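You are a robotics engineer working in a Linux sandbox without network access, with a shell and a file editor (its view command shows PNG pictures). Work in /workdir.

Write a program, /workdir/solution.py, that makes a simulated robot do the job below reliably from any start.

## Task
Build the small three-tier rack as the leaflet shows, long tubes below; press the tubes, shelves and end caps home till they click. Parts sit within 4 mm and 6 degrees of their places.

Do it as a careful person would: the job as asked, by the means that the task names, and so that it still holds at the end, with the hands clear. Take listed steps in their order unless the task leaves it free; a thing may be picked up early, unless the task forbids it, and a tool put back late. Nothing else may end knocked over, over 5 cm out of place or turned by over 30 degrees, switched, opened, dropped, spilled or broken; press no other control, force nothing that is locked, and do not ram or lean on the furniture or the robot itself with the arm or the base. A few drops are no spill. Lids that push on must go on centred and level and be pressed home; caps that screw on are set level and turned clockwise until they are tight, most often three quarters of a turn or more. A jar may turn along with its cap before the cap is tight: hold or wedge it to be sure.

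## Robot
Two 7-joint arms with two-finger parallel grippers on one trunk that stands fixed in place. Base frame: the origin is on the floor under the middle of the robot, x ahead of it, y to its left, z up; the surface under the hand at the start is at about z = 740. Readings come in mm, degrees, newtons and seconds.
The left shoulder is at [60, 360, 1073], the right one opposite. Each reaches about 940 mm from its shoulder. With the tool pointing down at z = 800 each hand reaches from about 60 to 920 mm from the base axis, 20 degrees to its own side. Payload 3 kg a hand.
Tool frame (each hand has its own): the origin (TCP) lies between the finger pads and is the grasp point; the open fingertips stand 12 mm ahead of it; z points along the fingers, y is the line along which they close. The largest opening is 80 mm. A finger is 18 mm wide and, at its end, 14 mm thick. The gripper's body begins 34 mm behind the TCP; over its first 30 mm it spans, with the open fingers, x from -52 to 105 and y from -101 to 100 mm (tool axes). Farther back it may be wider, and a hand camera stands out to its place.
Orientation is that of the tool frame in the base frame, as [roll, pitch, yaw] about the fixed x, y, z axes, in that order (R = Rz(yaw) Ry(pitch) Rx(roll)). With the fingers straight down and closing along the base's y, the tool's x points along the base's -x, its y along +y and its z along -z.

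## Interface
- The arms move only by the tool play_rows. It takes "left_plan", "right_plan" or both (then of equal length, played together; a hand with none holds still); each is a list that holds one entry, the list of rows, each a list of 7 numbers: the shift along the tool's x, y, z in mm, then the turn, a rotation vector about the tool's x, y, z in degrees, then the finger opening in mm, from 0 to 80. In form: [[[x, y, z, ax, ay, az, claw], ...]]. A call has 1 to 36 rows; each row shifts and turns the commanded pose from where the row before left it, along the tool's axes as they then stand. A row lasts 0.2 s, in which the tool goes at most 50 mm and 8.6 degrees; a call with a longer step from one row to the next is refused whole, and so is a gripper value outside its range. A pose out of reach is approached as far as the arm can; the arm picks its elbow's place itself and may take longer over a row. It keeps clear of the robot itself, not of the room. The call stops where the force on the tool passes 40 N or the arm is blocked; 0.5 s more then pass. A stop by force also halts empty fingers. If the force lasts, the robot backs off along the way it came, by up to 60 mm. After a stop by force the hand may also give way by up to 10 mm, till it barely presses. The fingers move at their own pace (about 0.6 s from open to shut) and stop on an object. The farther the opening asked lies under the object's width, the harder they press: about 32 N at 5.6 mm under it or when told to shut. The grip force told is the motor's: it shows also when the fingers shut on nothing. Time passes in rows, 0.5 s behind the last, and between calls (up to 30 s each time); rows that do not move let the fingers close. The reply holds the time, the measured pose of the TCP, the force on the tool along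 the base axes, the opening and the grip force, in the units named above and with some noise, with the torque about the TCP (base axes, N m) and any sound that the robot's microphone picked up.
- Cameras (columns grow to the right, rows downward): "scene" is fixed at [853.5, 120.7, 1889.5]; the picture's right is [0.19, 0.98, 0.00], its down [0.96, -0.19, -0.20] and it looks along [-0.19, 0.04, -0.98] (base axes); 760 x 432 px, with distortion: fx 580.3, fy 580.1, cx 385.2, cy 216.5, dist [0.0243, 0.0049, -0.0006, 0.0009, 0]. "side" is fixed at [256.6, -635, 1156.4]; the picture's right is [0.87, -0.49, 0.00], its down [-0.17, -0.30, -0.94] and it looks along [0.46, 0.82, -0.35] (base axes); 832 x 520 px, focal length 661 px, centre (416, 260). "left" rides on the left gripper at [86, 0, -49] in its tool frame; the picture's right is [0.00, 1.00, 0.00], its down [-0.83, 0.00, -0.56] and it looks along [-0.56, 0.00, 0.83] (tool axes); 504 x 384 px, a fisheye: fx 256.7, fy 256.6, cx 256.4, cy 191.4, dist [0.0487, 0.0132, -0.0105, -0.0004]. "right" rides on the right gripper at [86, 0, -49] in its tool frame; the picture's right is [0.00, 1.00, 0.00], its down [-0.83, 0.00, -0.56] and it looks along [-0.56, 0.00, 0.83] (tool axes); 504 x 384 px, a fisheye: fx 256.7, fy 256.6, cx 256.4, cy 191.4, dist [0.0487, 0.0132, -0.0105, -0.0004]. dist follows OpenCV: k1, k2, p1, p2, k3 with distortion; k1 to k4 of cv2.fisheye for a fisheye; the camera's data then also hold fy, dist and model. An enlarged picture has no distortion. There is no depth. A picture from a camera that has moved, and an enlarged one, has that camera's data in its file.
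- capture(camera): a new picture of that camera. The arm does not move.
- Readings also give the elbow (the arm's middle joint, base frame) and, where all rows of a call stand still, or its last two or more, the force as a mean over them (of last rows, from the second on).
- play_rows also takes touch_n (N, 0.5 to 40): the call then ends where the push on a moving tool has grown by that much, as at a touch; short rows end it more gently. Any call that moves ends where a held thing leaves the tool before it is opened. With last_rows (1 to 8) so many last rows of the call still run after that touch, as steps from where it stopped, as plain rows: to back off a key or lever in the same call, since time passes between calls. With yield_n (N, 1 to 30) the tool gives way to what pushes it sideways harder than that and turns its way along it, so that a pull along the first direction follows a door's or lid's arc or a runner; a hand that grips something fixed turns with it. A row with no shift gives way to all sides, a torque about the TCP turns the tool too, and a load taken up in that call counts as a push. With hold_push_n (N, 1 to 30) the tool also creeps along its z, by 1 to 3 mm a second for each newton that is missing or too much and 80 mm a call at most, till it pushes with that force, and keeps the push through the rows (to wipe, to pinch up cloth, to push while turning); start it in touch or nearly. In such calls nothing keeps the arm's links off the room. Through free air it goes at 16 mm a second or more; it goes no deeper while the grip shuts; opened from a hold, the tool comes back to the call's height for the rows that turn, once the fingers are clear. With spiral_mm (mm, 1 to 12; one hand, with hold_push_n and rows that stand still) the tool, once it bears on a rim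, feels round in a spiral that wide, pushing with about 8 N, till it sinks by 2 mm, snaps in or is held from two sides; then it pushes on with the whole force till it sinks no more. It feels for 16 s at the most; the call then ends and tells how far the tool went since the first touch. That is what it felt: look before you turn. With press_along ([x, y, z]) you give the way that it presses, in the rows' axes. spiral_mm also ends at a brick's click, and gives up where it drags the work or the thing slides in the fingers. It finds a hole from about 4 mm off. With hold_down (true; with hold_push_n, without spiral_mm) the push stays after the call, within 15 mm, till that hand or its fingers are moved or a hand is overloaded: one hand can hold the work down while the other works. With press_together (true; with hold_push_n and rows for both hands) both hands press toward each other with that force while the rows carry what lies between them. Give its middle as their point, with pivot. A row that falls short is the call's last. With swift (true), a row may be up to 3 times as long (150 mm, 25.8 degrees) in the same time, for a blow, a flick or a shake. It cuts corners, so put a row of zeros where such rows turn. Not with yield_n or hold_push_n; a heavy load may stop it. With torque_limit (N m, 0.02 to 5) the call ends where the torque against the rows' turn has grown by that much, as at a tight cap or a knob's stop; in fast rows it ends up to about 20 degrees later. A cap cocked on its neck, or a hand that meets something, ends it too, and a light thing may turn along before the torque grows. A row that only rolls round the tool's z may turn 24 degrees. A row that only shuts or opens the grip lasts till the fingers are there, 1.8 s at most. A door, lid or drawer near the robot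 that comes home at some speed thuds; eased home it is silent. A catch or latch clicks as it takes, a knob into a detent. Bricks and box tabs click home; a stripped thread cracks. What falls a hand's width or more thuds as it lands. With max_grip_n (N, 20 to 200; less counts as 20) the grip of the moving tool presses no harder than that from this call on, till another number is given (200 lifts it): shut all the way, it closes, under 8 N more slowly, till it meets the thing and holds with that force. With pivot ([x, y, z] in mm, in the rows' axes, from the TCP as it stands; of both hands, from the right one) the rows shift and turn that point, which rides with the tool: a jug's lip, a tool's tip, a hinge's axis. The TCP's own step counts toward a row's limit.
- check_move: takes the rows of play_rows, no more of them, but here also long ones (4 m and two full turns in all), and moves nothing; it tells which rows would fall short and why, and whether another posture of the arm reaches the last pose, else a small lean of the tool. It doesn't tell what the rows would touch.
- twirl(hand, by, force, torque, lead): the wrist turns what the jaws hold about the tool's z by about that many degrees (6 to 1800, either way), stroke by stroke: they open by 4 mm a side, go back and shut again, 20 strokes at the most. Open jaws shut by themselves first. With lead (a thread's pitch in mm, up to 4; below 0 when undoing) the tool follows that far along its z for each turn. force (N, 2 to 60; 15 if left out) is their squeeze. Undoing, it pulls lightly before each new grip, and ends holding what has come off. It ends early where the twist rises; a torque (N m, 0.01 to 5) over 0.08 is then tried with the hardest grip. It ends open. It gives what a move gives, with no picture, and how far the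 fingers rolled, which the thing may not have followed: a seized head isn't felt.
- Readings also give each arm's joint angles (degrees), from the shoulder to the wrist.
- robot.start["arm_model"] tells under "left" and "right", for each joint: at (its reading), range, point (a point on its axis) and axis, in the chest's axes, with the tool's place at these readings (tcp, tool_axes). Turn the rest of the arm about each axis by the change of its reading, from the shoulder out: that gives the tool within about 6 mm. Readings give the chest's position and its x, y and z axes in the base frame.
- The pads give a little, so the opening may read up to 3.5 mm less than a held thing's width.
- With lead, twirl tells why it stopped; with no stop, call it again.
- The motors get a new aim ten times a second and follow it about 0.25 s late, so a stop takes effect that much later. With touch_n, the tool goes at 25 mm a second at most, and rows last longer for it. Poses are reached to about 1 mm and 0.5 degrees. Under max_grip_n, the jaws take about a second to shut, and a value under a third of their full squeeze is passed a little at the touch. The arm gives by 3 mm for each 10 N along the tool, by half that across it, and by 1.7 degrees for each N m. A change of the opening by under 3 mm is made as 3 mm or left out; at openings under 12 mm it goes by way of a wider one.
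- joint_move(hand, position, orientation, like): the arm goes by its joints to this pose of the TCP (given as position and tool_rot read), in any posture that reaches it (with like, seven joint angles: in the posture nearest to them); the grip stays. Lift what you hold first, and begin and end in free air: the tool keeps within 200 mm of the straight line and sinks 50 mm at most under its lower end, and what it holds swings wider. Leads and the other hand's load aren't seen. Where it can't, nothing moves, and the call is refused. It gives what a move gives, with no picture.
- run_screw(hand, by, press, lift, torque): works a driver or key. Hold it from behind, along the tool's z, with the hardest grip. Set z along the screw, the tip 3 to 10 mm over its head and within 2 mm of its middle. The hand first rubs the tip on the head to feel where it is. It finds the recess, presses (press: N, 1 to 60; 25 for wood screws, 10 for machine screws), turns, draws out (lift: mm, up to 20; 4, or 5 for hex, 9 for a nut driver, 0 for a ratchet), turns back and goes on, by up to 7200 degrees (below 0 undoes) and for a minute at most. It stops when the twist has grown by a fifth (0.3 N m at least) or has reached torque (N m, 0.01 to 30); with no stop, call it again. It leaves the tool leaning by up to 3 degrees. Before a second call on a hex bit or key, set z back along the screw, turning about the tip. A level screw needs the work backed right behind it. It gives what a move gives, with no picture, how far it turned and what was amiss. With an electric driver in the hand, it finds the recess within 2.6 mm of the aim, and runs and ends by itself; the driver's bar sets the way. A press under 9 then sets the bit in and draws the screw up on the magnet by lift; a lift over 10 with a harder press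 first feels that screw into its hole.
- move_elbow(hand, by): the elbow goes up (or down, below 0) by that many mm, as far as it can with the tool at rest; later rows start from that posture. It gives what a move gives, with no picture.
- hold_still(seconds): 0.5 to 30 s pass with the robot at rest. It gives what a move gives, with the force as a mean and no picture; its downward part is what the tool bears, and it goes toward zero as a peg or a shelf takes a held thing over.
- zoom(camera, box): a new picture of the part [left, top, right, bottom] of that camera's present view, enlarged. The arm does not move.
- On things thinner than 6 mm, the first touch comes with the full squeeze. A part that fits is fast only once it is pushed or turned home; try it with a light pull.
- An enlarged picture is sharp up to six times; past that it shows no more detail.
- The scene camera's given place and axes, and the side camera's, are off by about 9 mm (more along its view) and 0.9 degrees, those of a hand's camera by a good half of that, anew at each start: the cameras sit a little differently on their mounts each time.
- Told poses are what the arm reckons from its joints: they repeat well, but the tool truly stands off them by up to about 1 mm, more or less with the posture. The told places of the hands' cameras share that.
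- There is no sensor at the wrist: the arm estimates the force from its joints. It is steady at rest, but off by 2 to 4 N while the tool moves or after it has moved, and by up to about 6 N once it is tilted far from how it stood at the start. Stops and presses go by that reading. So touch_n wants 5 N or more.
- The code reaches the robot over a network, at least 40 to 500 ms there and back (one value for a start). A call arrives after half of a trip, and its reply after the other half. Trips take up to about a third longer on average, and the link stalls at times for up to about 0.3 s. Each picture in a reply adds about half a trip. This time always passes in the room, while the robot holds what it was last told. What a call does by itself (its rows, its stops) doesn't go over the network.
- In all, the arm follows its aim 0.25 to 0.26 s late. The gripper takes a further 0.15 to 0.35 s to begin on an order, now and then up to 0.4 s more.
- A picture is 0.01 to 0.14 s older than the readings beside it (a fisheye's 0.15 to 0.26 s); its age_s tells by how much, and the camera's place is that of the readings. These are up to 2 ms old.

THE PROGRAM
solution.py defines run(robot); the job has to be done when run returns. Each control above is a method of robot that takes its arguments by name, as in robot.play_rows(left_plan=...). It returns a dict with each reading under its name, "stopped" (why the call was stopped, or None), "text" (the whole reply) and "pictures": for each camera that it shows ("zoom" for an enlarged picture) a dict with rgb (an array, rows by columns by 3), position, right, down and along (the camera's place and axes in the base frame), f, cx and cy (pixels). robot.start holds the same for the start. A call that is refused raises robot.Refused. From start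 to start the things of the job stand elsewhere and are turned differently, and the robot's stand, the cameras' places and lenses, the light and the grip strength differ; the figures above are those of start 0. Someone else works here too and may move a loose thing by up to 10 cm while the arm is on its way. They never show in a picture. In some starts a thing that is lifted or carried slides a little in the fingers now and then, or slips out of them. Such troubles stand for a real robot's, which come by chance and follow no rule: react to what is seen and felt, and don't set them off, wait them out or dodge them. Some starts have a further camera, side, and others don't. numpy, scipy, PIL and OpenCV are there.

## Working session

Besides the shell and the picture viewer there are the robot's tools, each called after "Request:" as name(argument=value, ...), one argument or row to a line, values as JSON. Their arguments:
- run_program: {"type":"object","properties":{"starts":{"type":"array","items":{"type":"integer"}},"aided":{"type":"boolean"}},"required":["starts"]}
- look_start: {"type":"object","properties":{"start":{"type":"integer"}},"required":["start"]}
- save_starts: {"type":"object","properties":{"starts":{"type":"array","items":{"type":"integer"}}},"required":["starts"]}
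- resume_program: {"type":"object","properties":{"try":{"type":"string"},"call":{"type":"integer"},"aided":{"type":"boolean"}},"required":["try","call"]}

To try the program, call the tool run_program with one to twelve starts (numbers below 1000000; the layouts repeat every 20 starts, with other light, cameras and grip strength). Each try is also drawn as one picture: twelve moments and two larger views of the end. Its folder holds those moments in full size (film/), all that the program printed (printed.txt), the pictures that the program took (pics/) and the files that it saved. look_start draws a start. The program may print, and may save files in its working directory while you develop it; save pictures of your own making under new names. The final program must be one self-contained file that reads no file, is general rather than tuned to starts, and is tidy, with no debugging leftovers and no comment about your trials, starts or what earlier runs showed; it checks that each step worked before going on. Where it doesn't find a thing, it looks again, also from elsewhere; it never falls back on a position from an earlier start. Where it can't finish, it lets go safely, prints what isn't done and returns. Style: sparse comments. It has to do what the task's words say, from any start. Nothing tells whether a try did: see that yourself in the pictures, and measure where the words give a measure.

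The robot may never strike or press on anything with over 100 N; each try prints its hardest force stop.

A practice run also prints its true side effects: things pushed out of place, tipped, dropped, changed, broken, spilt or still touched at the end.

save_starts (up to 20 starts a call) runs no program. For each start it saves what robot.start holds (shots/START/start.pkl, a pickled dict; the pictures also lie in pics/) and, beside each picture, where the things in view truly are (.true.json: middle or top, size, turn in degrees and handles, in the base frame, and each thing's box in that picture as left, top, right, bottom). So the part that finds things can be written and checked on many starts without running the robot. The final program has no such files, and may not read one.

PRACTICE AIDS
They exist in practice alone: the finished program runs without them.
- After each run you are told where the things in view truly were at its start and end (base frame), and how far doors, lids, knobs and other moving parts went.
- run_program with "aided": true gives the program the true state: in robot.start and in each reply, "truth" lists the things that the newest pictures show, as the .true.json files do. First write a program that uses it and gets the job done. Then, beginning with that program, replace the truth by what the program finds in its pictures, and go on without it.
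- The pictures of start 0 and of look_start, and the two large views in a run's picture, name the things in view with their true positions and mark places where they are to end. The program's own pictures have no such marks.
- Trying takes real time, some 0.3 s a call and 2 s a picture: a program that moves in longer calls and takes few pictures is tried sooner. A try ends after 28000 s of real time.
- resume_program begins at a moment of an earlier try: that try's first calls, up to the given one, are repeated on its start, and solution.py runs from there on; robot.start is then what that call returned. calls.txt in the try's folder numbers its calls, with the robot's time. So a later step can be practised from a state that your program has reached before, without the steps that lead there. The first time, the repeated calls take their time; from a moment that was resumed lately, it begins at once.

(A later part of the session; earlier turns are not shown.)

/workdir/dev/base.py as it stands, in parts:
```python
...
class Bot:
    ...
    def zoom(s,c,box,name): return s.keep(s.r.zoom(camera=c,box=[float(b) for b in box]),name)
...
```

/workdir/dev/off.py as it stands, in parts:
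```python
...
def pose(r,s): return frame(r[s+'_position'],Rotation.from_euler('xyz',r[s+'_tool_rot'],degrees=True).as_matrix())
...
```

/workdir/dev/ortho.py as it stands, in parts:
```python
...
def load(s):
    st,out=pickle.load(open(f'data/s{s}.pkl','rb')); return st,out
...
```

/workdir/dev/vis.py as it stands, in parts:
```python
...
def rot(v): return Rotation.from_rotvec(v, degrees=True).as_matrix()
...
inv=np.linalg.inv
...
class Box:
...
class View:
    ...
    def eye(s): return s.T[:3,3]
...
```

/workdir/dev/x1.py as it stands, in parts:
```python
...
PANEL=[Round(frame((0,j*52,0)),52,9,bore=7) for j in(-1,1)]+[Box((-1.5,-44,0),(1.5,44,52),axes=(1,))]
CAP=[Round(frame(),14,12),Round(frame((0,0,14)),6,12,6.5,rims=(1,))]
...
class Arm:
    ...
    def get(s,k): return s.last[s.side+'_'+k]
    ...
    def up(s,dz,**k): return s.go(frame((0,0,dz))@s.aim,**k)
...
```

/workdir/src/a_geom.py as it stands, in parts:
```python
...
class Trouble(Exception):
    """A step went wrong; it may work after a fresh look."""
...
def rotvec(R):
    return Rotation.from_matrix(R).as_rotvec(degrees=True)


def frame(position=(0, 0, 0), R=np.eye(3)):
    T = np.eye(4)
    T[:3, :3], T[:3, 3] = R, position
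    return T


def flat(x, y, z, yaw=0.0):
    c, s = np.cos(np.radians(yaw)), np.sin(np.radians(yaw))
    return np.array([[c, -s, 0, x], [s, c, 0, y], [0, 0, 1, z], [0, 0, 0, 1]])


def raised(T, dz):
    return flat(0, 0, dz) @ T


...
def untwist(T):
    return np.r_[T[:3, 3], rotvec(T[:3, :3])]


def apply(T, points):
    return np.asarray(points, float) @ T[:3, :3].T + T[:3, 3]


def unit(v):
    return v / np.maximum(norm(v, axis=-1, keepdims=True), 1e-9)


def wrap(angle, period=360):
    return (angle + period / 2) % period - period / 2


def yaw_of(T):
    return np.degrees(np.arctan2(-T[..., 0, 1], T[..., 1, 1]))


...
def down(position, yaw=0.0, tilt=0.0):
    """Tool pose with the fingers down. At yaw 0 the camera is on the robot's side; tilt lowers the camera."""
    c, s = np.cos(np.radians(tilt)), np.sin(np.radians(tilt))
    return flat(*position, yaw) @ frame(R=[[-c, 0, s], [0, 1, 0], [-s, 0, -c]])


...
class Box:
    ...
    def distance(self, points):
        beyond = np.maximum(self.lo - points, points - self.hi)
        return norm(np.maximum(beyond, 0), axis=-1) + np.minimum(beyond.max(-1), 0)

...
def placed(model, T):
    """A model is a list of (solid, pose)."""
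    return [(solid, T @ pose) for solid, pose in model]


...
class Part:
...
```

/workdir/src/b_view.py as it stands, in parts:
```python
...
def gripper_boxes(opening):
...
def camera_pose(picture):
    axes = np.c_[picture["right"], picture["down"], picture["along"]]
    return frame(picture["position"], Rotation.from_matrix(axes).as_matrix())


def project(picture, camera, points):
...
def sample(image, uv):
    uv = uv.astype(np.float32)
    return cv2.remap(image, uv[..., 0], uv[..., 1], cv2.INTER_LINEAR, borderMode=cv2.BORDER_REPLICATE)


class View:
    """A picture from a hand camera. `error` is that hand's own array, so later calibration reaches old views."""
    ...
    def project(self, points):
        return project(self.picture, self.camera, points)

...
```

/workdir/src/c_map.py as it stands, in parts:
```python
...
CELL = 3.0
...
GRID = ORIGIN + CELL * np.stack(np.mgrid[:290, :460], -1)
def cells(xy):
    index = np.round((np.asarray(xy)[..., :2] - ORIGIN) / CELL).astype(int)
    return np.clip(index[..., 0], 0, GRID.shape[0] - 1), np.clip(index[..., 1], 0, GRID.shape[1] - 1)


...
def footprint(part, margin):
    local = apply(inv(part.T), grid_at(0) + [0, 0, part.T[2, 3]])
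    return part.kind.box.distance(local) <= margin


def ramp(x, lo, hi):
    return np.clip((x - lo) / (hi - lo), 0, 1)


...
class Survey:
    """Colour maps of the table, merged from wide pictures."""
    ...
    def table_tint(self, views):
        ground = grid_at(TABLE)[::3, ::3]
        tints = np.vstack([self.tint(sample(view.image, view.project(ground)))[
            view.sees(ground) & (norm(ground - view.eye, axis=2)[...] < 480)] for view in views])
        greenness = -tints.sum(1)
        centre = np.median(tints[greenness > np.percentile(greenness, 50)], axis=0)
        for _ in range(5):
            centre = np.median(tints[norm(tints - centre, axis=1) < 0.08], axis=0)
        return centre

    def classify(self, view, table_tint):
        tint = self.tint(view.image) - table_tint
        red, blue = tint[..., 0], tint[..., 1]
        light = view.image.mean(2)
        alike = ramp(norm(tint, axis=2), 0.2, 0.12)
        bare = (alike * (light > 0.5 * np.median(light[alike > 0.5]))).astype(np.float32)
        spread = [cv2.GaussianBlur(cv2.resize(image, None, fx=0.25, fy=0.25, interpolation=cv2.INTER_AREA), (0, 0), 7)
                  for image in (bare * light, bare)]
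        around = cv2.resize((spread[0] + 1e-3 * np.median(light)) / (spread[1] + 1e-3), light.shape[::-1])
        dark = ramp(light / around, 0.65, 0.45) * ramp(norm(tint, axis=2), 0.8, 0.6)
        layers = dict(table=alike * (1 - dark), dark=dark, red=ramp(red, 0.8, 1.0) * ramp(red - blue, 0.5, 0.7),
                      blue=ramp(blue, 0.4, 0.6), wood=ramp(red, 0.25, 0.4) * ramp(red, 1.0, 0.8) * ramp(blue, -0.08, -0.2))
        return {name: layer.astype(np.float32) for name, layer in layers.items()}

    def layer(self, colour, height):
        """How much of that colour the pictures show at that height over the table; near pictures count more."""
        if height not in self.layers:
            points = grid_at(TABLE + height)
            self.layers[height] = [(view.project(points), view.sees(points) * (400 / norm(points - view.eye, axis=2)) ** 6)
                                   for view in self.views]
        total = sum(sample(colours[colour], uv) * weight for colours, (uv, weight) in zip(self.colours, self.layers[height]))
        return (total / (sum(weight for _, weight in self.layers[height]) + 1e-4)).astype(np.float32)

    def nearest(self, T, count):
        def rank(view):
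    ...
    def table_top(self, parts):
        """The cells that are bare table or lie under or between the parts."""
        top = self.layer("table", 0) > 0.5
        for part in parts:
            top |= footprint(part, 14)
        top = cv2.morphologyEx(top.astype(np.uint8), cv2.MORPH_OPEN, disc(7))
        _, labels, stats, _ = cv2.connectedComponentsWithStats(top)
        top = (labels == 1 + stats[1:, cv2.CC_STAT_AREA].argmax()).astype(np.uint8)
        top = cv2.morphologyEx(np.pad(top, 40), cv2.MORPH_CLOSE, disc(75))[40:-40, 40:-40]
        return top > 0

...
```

View /workdir/v/maps.png

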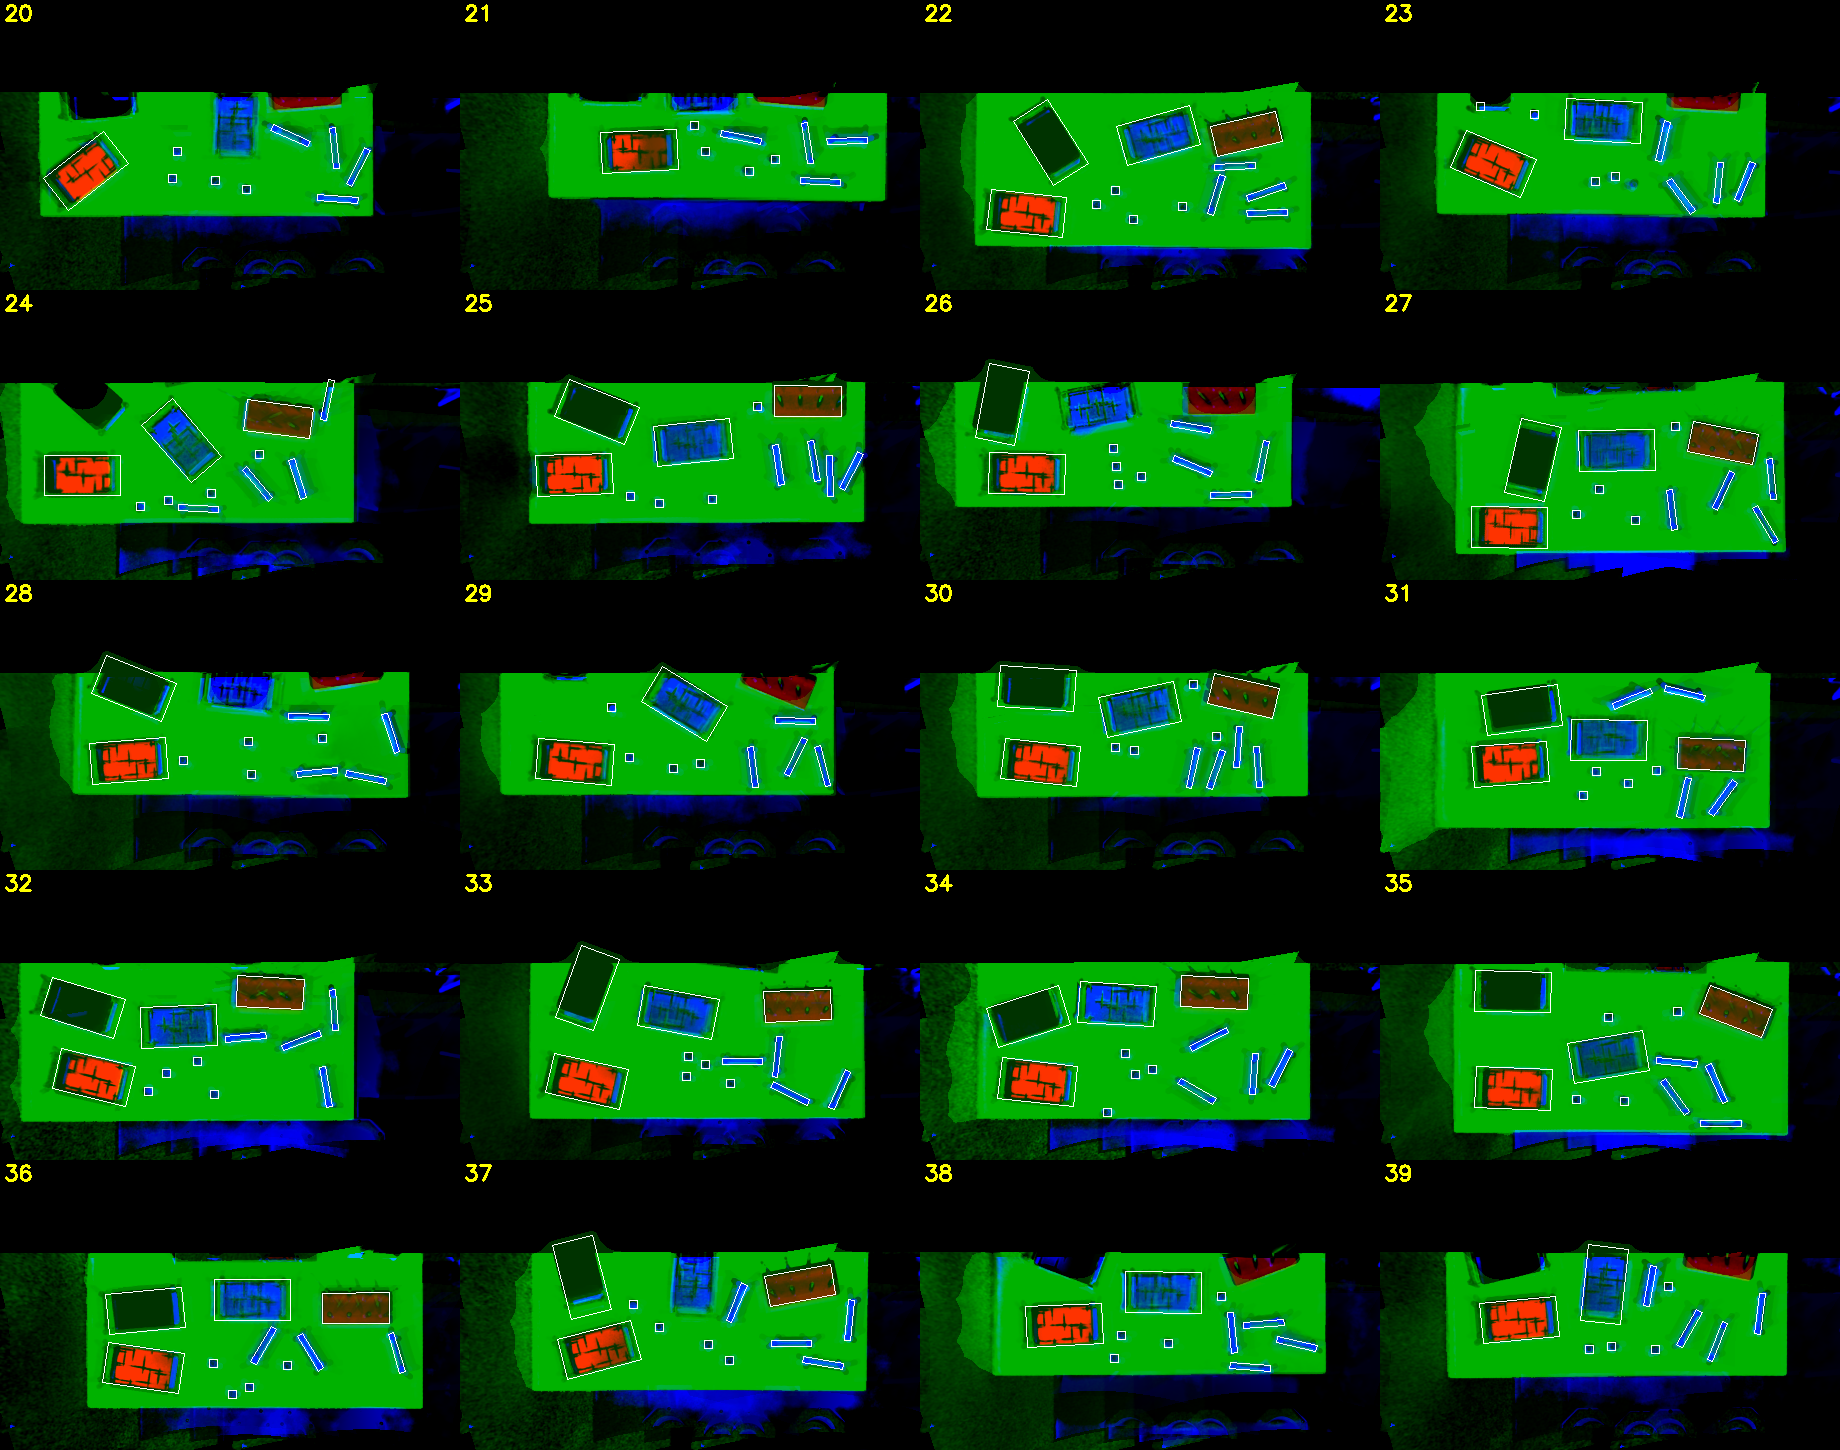

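```bash
cd /workdir; sed -i 's/layers = dict(table=alike \* (1 - dark), dark=dark,/layers = dict(table=alike * (1 - dark), dark=dark, green=-tint.sum(2) \/ 2,/' src/c_map.py
cat > dev/c3.py <<'E'
exec(open('dev/off.py').read().split('ims=[]')[0])
for s in (27,28,31,34,37,38,20,22,25,35):
    st,out=pickle.load(open(f'data/s{s}.pkl','rb')); E={k:np.zeros(6) for k in('left','right')}
    S=Survey([View(o['pic'],pose(o['read'],o['side']),80,E[o['side']]) for o in out])
    t=S.layer('table',0)>.5; rows=t[:,120:300].mean(1)>.3; g=cv2.GaussianBlur(S.layer('green',0),(0,0),1)
    p=np.percentile(g[rows],80,axis=0); k=np.argmin(np.diff(p)[330:440])+330; j=np.argmax(np.diff(p)[10:140])+10
    print(s,GRID[0,k,1],p[k-12:k+18:3],'|',GRID[0,j,1],p[j-6:j+7:3], p[j+4:k-4].min().round(2))
E
python3 dev/c3.py
```

```text
27 626.0 [ 0.02  0.02  0.02  0.02 -0.03 -0.1  -0.1  -0.1  -0.1  -0.1 ] | -355.0 [-0.16 -0.15 -0.09 -0.01 -0.  ] -0.02
28 635.0 [ 0.02  0.02  0.02  0.01 -0.04 -0.1  -0.1  -0.1  -0.1  -0.11] | -370.0 [-0.15 -0.15 -0.1  -0.01  0.  ] -0.01
31 686.0 [ 0.03  0.03  0.03  0.02 -0.02 -0.09 -0.1  -0.09 -0.09 -0.09] | -313.0 [-0.15 -0.15 -0.11 -0.01  0.  ] 0.0
34 683.0 [ 0.02  0.02  0.02  0.02 -0.03 -0.1  -0.1  -0.1  -0.1  -0.1 ] | -313.0 [-0.15 -0.15 -0.11 -0.01  0.01] -0.0
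37 638.0 [ 0.02  0.02  0.02  0.02 -0.04 -0.1  -0.1  -0.1  -0.11 -0.11] | -364.0 [-0.15 -0.15 -0.08  0.01  0.02] -0.0
38 638.0 [ 0.03  0.03  0.03  0.02 -0.03 -0.09 -0.09 -0.08 -0.08 -0.08] | -358.0 [-0.15 -0.15 -0.09 -0.01  0.  ] -0.0
20 734.0 [ 0.02  0.02  0.02  0.01 -0.04 -0.1  -0.11 -0.11 -0.11 -0.12] | -262.0 [-0.15 -0.15 -0.11 -0.01  0.  ] -0.01
22 686.0 [ 0.02  0.02  0.02  0.01 -0.03 -0.1  -0.11 -0.11 -0.11 -0.11] | -316.0 [-0.15 -0.15 -0.11 -0.01  0.01] -0.05
25 647.0 [ 0.02  0.02  0.01  0.01 -0.03 -0.1  -0.11 -0.11 -0.11 -0.12] | -358.0 [-0.16 -0.15 -0.11 -0.01  0.  ] -0.0
35 632.0 [ 0.02  0.02  0.02  0.01 -0.03 -0.11 -0.11 -0.11 -0.11 -0.11] | -367.0 [-0.15 -0.15 -0.09 -0.01 -0.  ] -0.0
```

```bash
cd /workdir; python3 - <<'E'
s=open('src/c_map.py').read()
s=s.replace('''        top = self.layer("table", 0) > 0.5
        for part in parts:
''','''        top = self.layer("table", 0) > 0.5
        rows = top.mean(1) > 0.3 * top.mean(1).max()
        green = cv2.GaussianBlur(self.layer("green", 0), (0, 0), 1)
        top &= np.percentile(green[rows], 80, axis=0) > -0.045
        for part in parts:
''')
s=s.replace('''            top |= footprint(part, 14)
''','''            top |= footprint(part, 6)
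''')
s=s.replace("norm(ground - view.eye, axis=2)[...] < 480","norm(ground - view.eye, axis=2) < 480")
s=s.replace('''        total = sum(sample(colours[colour], uv) * weight for colours, (uv, weight) in zip(self.colours, self.layers[height]))
        return (total / (sum(weight for _, weight in self.layers[height]) + 1e-4)).astype(np.float32)
''','''        total = sum(sample(colours[colour], uv) * weight for colours, (uv, weight) in zip(self.colours, self.layers[height]))
        weight = sum(weight for _, weight in self.layers[height])
        return np.where(weight > 1e-4, total / (weight + 1e-9), -1 if colour == "green" else 0).astype(np.float32)
''')
open('src/c_map.py','w').write(s)
E
cat > src/d_arm.py <<'E'

# ---------------------------------------------------------------- the arms

UPPER_ARM, FOREARM, HAND_LENGTH, WRIST_OFFSET = 326.6, 392.8, 207.0, 88.0
UP = np.array([0.0, 0.0, 1.0])
HAND_EXTRAS = [Box((-54, -35, -125), (-30, 35, -42)), Box((30, -9, -115), (80, 9, -55)),
               Box((66, -16, -76), (107, 16, -34)), Box((-62, -62, -300), (62, 62, -115))]


def pitch(vector, outward):
    return np.degrees(np.arctan2((vector * outward).sum(-1), -vector[..., 2]))


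class Arm:
    def __init__(self, robot, side):
        self.robot, self.side, self.sign = robot, side, 1 if side == "left" else -1
        self.reading = robot.start
        self.shoulder = np.add(robot.start["chest position"], robot.start["arm_model"][side]["point"][1])
        self.lens = robot.start["pictures"][side]
        self.mount = inv(self.pose) @ camera_pose(self.lens)
        self.error = np.zeros(6)
        self.opening = self.read("grip_width")
        self.load = None
        self.parked = False

    def read(self, name):
        return self.reading[f"{self.side}_{name}"]

    @property
    def pose(self):
        return frame(self.read("position"), Rotation.from_euler("xyz", self.read("tool_rot"), degrees=True).as_matrix())

    def heading(self, position):
        offset = position[..., :2] - self.shoulder[:2]
        return np.degrees(np.arctan2(offset[..., 1], offset[..., 0]))

    def roll(self, poses):
        """About the angle of the last joint."""
        return wrap(self.sign * (yaw_of(poses) - self.heading(poses[..., :3, 3])) + 45) - 45

    def posture(self, poses):
        """Wrist, elbow and a measure of awkwardness (infinite out of reach) for tool poses, with the elbow up."""
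        axis = poses[:, :3, 2]
        flange = poses[:, :3, 3] - HAND_LENGTH * axis
        outward = unit((flange - self.shoulder) * [1, 1, 0])
        wrist = flange - WRIST_OFFSET * unit(outward - (outward * axis).sum(1)[:, None] * axis)
        span = norm(wrist - self.shoulder, axis=1)
        along = (wrist - self.shoulder) / span[:, None]
        foot = (UPPER_ARM ** 2 - FOREARM ** 2 + span ** 2) / (2 * span)
        rise = np.sqrt(np.maximum(UPPER_ARM ** 2 - foot ** 2, 0))
        elbow = self.shoulder + foot[:, None] * along + rise[:, None] * unit(UP - along[:, 2:] * along)
        bend = pitch(wrist - elbow, outward) - 12 - pitch(axis, outward)
        sideways = np.degrees(np.arcsin(abs((axis * np.cross(UP, outward)).sum(1))))
        skew = sideways / np.maximum(abs(bend), 8)
        roll = self.roll(poses)
        cost = 4 * ramp(span, 660, 705) ** 2 + 2 * ramp(span, 300, 250) + 3 * skew + (roll / 110) ** 2 + sideways / 20
        reached = (span < 705) & (span > 250) & (bend > -25) & (skew < 0.9) & (roll > -185) & (roll < 98)
        return wrist, elbow, np.where(reached, cost, np.inf)

    def balls(self, poses):
        """Centres of balls that cover the wrist and the forearm."""
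        wrist, elbow, _ = self.posture(poses)
        return np.stack([wrist + t * (elbow - wrist) for t in np.linspace(0, 1, 6)], 1)

    def line(self, start, goal, step=40.0):
        turn = (self.sign * (self.roll(goal) - self.roll(start))
                + self.heading(goal[:3, 3]) - self.heading(start[:3, 3]))
        rest = rotvec(start[:3, :3].T @ rot([0, 0, -turn]) @ goal[:3, :3])
        shift = goal[:3, 3] - start[:3, 3]
        count = int(max(1, np.ceil(norm(shift) / step), np.ceil((abs(turn) + norm(rest)) / 8.2)))
        return [frame(start[:3, 3] + t * shift, rot([0, 0, t * turn]) @ start[:3, :3] @ rot(t * rest))
                for t in np.arange(1, count + 1) / count]

    def play(self, poses, **options):
        """Plays the poses. Returns whether a touch ended the move; any other stop is trouble."""
        self.parked = False
        for first in range(0, len(poses), 36):
            batch = poses[first:first + 36]
            rows = [[*map(float, untwist(inv(a) @ b)), float(self.opening)]
                    for a, b in zip([poses[first - 1] if first else self.pose] + batch, batch)]
            self.reading = self.robot.play_rows(**{self.side + "_plan": [rows]}, **options)
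            trace(self, batch[-1], options)  # dev
            if self.load and not self.holds(self.load.kind):
                name, self.load = self.load.kind.name, None
                raise Trouble(f"the {name} left the fingers")
            if self.reading["stopped"]:
                if "touch_n" in options:
                    return True
                raise Trouble(f"the {self.side} arm was stopped: {self.reading['stopped']}")
        if norm(self.pose[:3, 3] - poses[-1][:3, 3]) > 12 and "touch_n" not in options:
            raise Trouble(f"the {self.side} arm fell short")
        return False

    def follow(self, waypoints, step=40.0, rest=0, **options):
        poses = [self.pose]
        for goal in waypoints:
            poses += self.line(poses[-1], goal, step)
        return self.play(poses[1:] + poses[-1:] * rest, **options)

    def lift(self, height, step=30.0):
        self.follow([raised(self.pose, height)], step)

    def lower(self, start, goal, step=4.0, touch=7.0):
        """Feels its way from start down to goal. Returns by how much it stays above the goal."""
        self.follow([start, goal], step, touch_n=touch)
        return self.pose[2, 3] - goal[2, 3]

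    def set_opening(self, opening):
        self.opening = opening
        self.play([self.pose])

    def release(self):
        kind, self.load = self.load.kind, None
        self.set_opening(GRIPS[kind].opening)

    def holds(self, kind):
        low, high = GRIPS[kind].widths
        return low < self.read("grip_width") < high

    def heard_snap(self):
        return "snap" in str(self.reading.get("heard", ""))

    def look(self, points=None):
        """A wide picture, or an enlarged one that takes in the points."""
        if points is None:
            picture = self.robot.capture(camera=self.side)["pictures"][self.side]
        else:
            uv = project(self.lens, self.pose @ self.mount, points)
            size = np.array(self.lens["rgb"].shape[1::-1])
            low, high = np.clip(uv.min(0) - 10, 0, size - 60), np.clip(uv.max(0) + 10, 60, size)
            picture = self.robot.zoom(camera=self.side, box=[float(v) for v in (*low, *high)])["pictures"]["zoom"]
        return View(picture, self.pose, self.read("grip_width"), self.error)

E
cat > src/e_plan.py <<'E'

# ---------------------------------------------------------------- planning

@dataclass
class Grip:
    height: float
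    opening: float
    widths: tuple
    hover: float


GRIPS = {PANEL: Grip(46, 30, (1.2, 4.5), 70), CAP: Grip(15, 42, (20, 25), 55),
         **{kind: Grip(24, 13, (5.5, 9.5), 65) for kind in SHELVES},
         **{kind: Grip(kind.height - 15, 30, (7, 11), 45) for kind in TUBES}}


@dataclass
class Rack:
    """The topmost shelf of the rack, with the parts on it in that shelf's frame."""
    deck: Part
    fittings: list

    def solids(self, *kinds):
        return [solid for part in self.fittings if part.kind in kinds for solid in part.model]

    @property
    def model(self):
        return self.deck.kind.model + self.solids(LONG, SHORT)

    @property
    def clutter(self):
        return placed(self.solids(PANEL, CAP), self.deck.T)

    @property
    def surface(self):
        column = Box((-114, -61, TABLE - self.deck.T[2, 3]), (114, 61, SOCKET_HEIGHT))
        return apply(self.deck.T, np.vstack([column.surface()] + [part.surface for part in self.fittings]))

    def seats(self, kind):
        """Where parts of that kind are still missing, in the deck's frame."""
        if kind in TUBES:
            seats = [flat(x, y, SOCKET_HEIGHT - SOCKET_DEPTH) for x, y in SOCKETS]
        elif kind is PANEL:
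            seats = [flat(x, 0, SOCKET_HEIGHT) for x in (-105, 105)]
        elif kind is CAP:
            seats = [flat(x, y, SOCKET_HEIGHT - CAP_DEPTH) for x, y in SOCKETS]
        else:
            seats = [flat(0, 0, self.post_top - SOCKET_DEPTH)]
        return [seat for seat in seats if not any(norm(seat[:3, 3] - part.T[:3, 3]) < 1 for part in self.fittings)]

    @property
    def post_top(self):
        return max(part.T[2, 3] + part.kind.height for part in self.fittings)

    def add(self, kind, seat):
        if kind in SHELVES:
            self.deck, self.fittings = Part(kind, self.deck.T @ seat), []
        else:
            self.fittings = self.fittings + [Part(kind, seat)]

    def grown(self, *kinds):
        """This rack as it will be once all parts of these kinds are on."""
        rack = Rack(self.deck, self.fittings)
        for kind in kinds:
            for seat in rack.seats(kind):
                rack.add(kind, seat)
        return rack


def distance_map(free):
    """Distance to the nearest cell that isn't free; negative inside such cells."""
    inside, outside = (cv2.distanceTransform(mask.astype(np.uint8), cv2.DIST_L2, 5) for mask in (free, ~free))
    return CELL * (inside - outside)


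class Room:
    """The table top, and what may stand up beside it (a wall) and on its far side (the leaflet, leaning back)."""

    def __init__(self, top, swept):
        self.top = top
        self.edge_distance = distance_map(top)
        spanned = GRID[0, top.any(0), 1]
        self.sides = min(spanned.min(), swept[0]), max(spanned.max(), swept[1])
        behind = np.cumsum(top[::-1], axis=0)[::-1] == 0
        self.far_distance = distance_map(~(behind & top.any(0)))

    def clearance(self, points):
        y = points[..., 1]
        leant = points[..., :2] - 0.3 * (points[..., 2:] - TABLE) * [1, 0]
        return np.minimum(np.minimum(y - self.sides[0], self.sides[1] - y), self.far_distance[cells(leant)])


def alike(kind, T):
    """The poses in which a part of that kind looks the same."""
    return [T @ flat(0, 0, 0, turn) for turn in range(0, 360, 10 if kind in (LONG, SHORT, CAP) else 180)]


def grasps(part, tilts):
    """Tool poses for taking the part."""
    height = GRIPS[part.kind].height
    spot = (105, 0, height) if part.kind in SHELVES else (0, 0, height)
    yaws = (-90, 90) if part.kind in SHELVES else (90,)
    return np.array([T @ down(spot, yaw, tilt) for T in alike(part.kind, part.T) for yaw in yaws for tilt in tilts])


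@dataclass
class Plan:
    cost: float
    arm: Arm = None
    part: Part = None
    grasp: np.ndarray = None


@dataclass
class World:
    room: Room
    parts: list
    rack: Rack = None

    def of(self, *kinds):
        return [part for part in self.parts if part.kind in kinds]

    def without(self, *parts):
        return World(self.room, [part for part in self.parts if part not in parts], self.rack)

    def with_rack(self, rack):
        return World(self.room, self.parts, rack)

    def clearances(self, arm, poses, opening, load=None):
        """For each tool pose the gap to the things on the table, and the gap to the room."""
        things = np.vstack([thing.surface for thing in self.parts + [self.rack] if thing] + [[0, 0, 0]])
        solids = [(box, HERE) for box in gripper_boxes(opening) + HAND_EXTRAS]
        solids += [(load.kind.box, load.T)] if load else []
        corners = np.vstack([apply(pose, box.corners()) for box, pose in solids])
        backs = [inv(pose) for _, pose in solids]
        gaps, walls = [], []
        for T, balls in zip(poses, arm.balls(poses)):
            near = things[norm(things[:, :2] - T[:2, 3], axis=1) < 330]
            local = apply(inv(T), near)
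            gap = min(box.distance(apply(back, local)).min(initial=99) for (box, _), back in zip(solids, backs))
            gaps.append(min(gap, norm(near - balls[:3, None], axis=2).min(initial=999) - 72))
            walls.append(min(self.room.clearance(apply(T, corners)).min(), self.room.clearance(balls[:2]).min() - 60))
        return np.array(gaps), np.array(walls)

    def costs(self, arm, poses, opening, hover=0.0):
        """How poor each pose is for reach and room; infinite where it can't be taken."""
        poses = np.array(poses)
        cost = np.maximum(arm.posture(poses)[2], arm.posture(flat(0, 0, hover) @ poses)[2])
        cost += np.where(arm.sign * poses[:, 1, 3] < -240, np.inf, ramp(arm.sign * poses[:, 1, 3], 0, -240))
        able = np.isfinite(cost)
        if able.any():
            gaps, walls = self.clearances(arm, poses[able], opening)
            cost[able] += np.where((gaps < 2) | (walls < -10), np.inf, 6 * ramp(gaps, 16, 2) ** 2 + 8 * ramp(walls, 45, -10) ** 2)
        return cost

    def best_goal(self, arm, kind, held, goals):
        """Cost and pose of the best of the goals for a part that lies at `held` in the tool's frame."""
        goals = np.array([T for goal in goals for T in alike(kind, goal)])
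        cost = self.costs(arm, goals @ inv(held), GRIPS[kind].opening, hover=45)
        return cost.min(), goals[cost.argmin()]

    def plan(self, arms, part, goals, tilts=None):
        """The best hand and grasp for bringing the part to one of the goals."""
        if tilts is None:
            tilts = {PANEL: (0,), CAP: (0,)}.get(part.kind, (0, 8, -8, 15, -15, 20, -20, 25, -25, 30))
        others, grip, best = self.without(part), GRIPS[part.kind], Plan(np.inf)
        for arm, tilt in product(arms, tilts):
            extra = abs(tilt) / (10 if part.kind in TUBES else 4)
            if extra >= best.cost:
                continue
            options = grasps(part, [tilt])
            costs = others.costs(arm, options, grip.opening, grip.hover) + extra
            for k in np.argsort(costs)[:1 if part.kind in (LONG, SHORT, CAP) else 4]:
                if costs[k] < best.cost:
                    cost = costs[k] + others.best_goal(arm, part.kind, inv(options[k]) @ part.T, goals)[0]
                    if cost < best.cost:
                        best = Plan(cost, arm, part, options[k])
        return best

    def route(self, arm, goal):
        """Waypoints that go up, across clear of everything, and down to the goal."""
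        start = arm.pose
        hub = np.array([540, 170 * arm.sign, max(start[2, 3], goal[2, 3])])
        ways = [[goal], [frame(goal[:3, 3], start[:3, :3]), goal], [frame(start[:3, 3], goal[:3, :3]), goal],
                [frame(hub, start[:3, :3]), frame(hub, goal[:3, :3]), goal]]
        best_cost, best = np.inf, None
        for detour, way in enumerate(ways):
            if detour >= best_cost:
                break
            poses = [start]
            for T in way:
                poses += arm.line(poses[-1], T)
            poses = self.over_things(arm, np.array(poses))
            walls = self.clearances(arm, poses, arm.read("grip_width"), arm.load)[1]
            tighter = max(0, min(walls[0], walls[-1], 40) - walls.min())
            cost = detour + tighter / 3 + 30 * np.isinf(arm.posture(poses)[2][1:]).sum()
            if cost < best_cost:
                best_cost, best = cost, list(poses)
        if best_cost > 100:
            raise Trouble(f"no way for the {arm.side} arm")
        return best + [goal]

    def over_things(self, arm, poses):
        """Raises a path until the hand and its load pass over everything, in one arch."""
        hanging = -apply(poses[0][:3, :3].T @ np.eye(3, 4) * 0 + poses[0] @ arm.load.T if arm.load else poses[0],
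                         arm.load.kind.box.corners() if arm.load else [[0, 0, 12]])[:, 2].min() + poses[0, 2, 3]
        poses[:, 2, 3] = np.maximum(poses[:, 2, 3], TABLE + 62 + hanging)
        low = np.arange(len(poses))
        for _ in range(30):
            low = low[self.clearances(arm, poses[low], max(arm.opening, arm.read("grip_width")), arm.load)[0] < 24]
            if not len(low):
                break
            poses[low, 2, 3] += 14
        z = np.pad(poses[:, 2, 3], 1, "edge")
        z = np.max([z[:-2], z[1:-1], z[2:]], axis=0)
        poses[:, 2, 3] = np.minimum(np.maximum.accumulate(z), np.maximum.accumulate(z[::-1])[::-1])
        return poses

    def spots(self, kind, keep_off, step):
        """Level poses all over the table, with their distance from the table's edge and from the given things."""
        turns = (0,) if kind is CAP else range(0, 180, 15)
        poses = np.array([flat(x, y, TABLE, turn) for x in range(340, 820, step) for y in range(-360, 600, step)
                          if self.room.top[cells((x, y))] for turn in turns])
        sole = kind.surface[kind.surface[:, 2] == 0]
        covered = cells(np.einsum("nij,kj->nki", poses[:, :3, :3], sole) + poses[:, None, :3, 3])
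        gaps = [distance_map(~np.any([footprint(part, 0) for part in group] + [self.room.top & False], axis=0))
                for group in keep_off]
        return poses, [field[covered].min(1) for field in [self.room.edge_distance, self.room.far_distance] + gaps]

E
python3 - <<'E'
s=open('/workdir/src/e_plan.py').read()
a=s.index("        hanging = -apply("); b=s.index("        poses[:, 2, 3] = np.maximum(poses[:, 2, 3], TABLE + 62")
s=s[:a]+'''        lowest = arm.load.surface if arm.load else [[0, 0, 12]]
        hanging = poses[0, 2, 3] - apply(poses[0], lowest)[:, 2].min()
'''+s[b:]
open('/workdir/src/e_plan.py','w').write(s)
E
```

```text
(no output)
```

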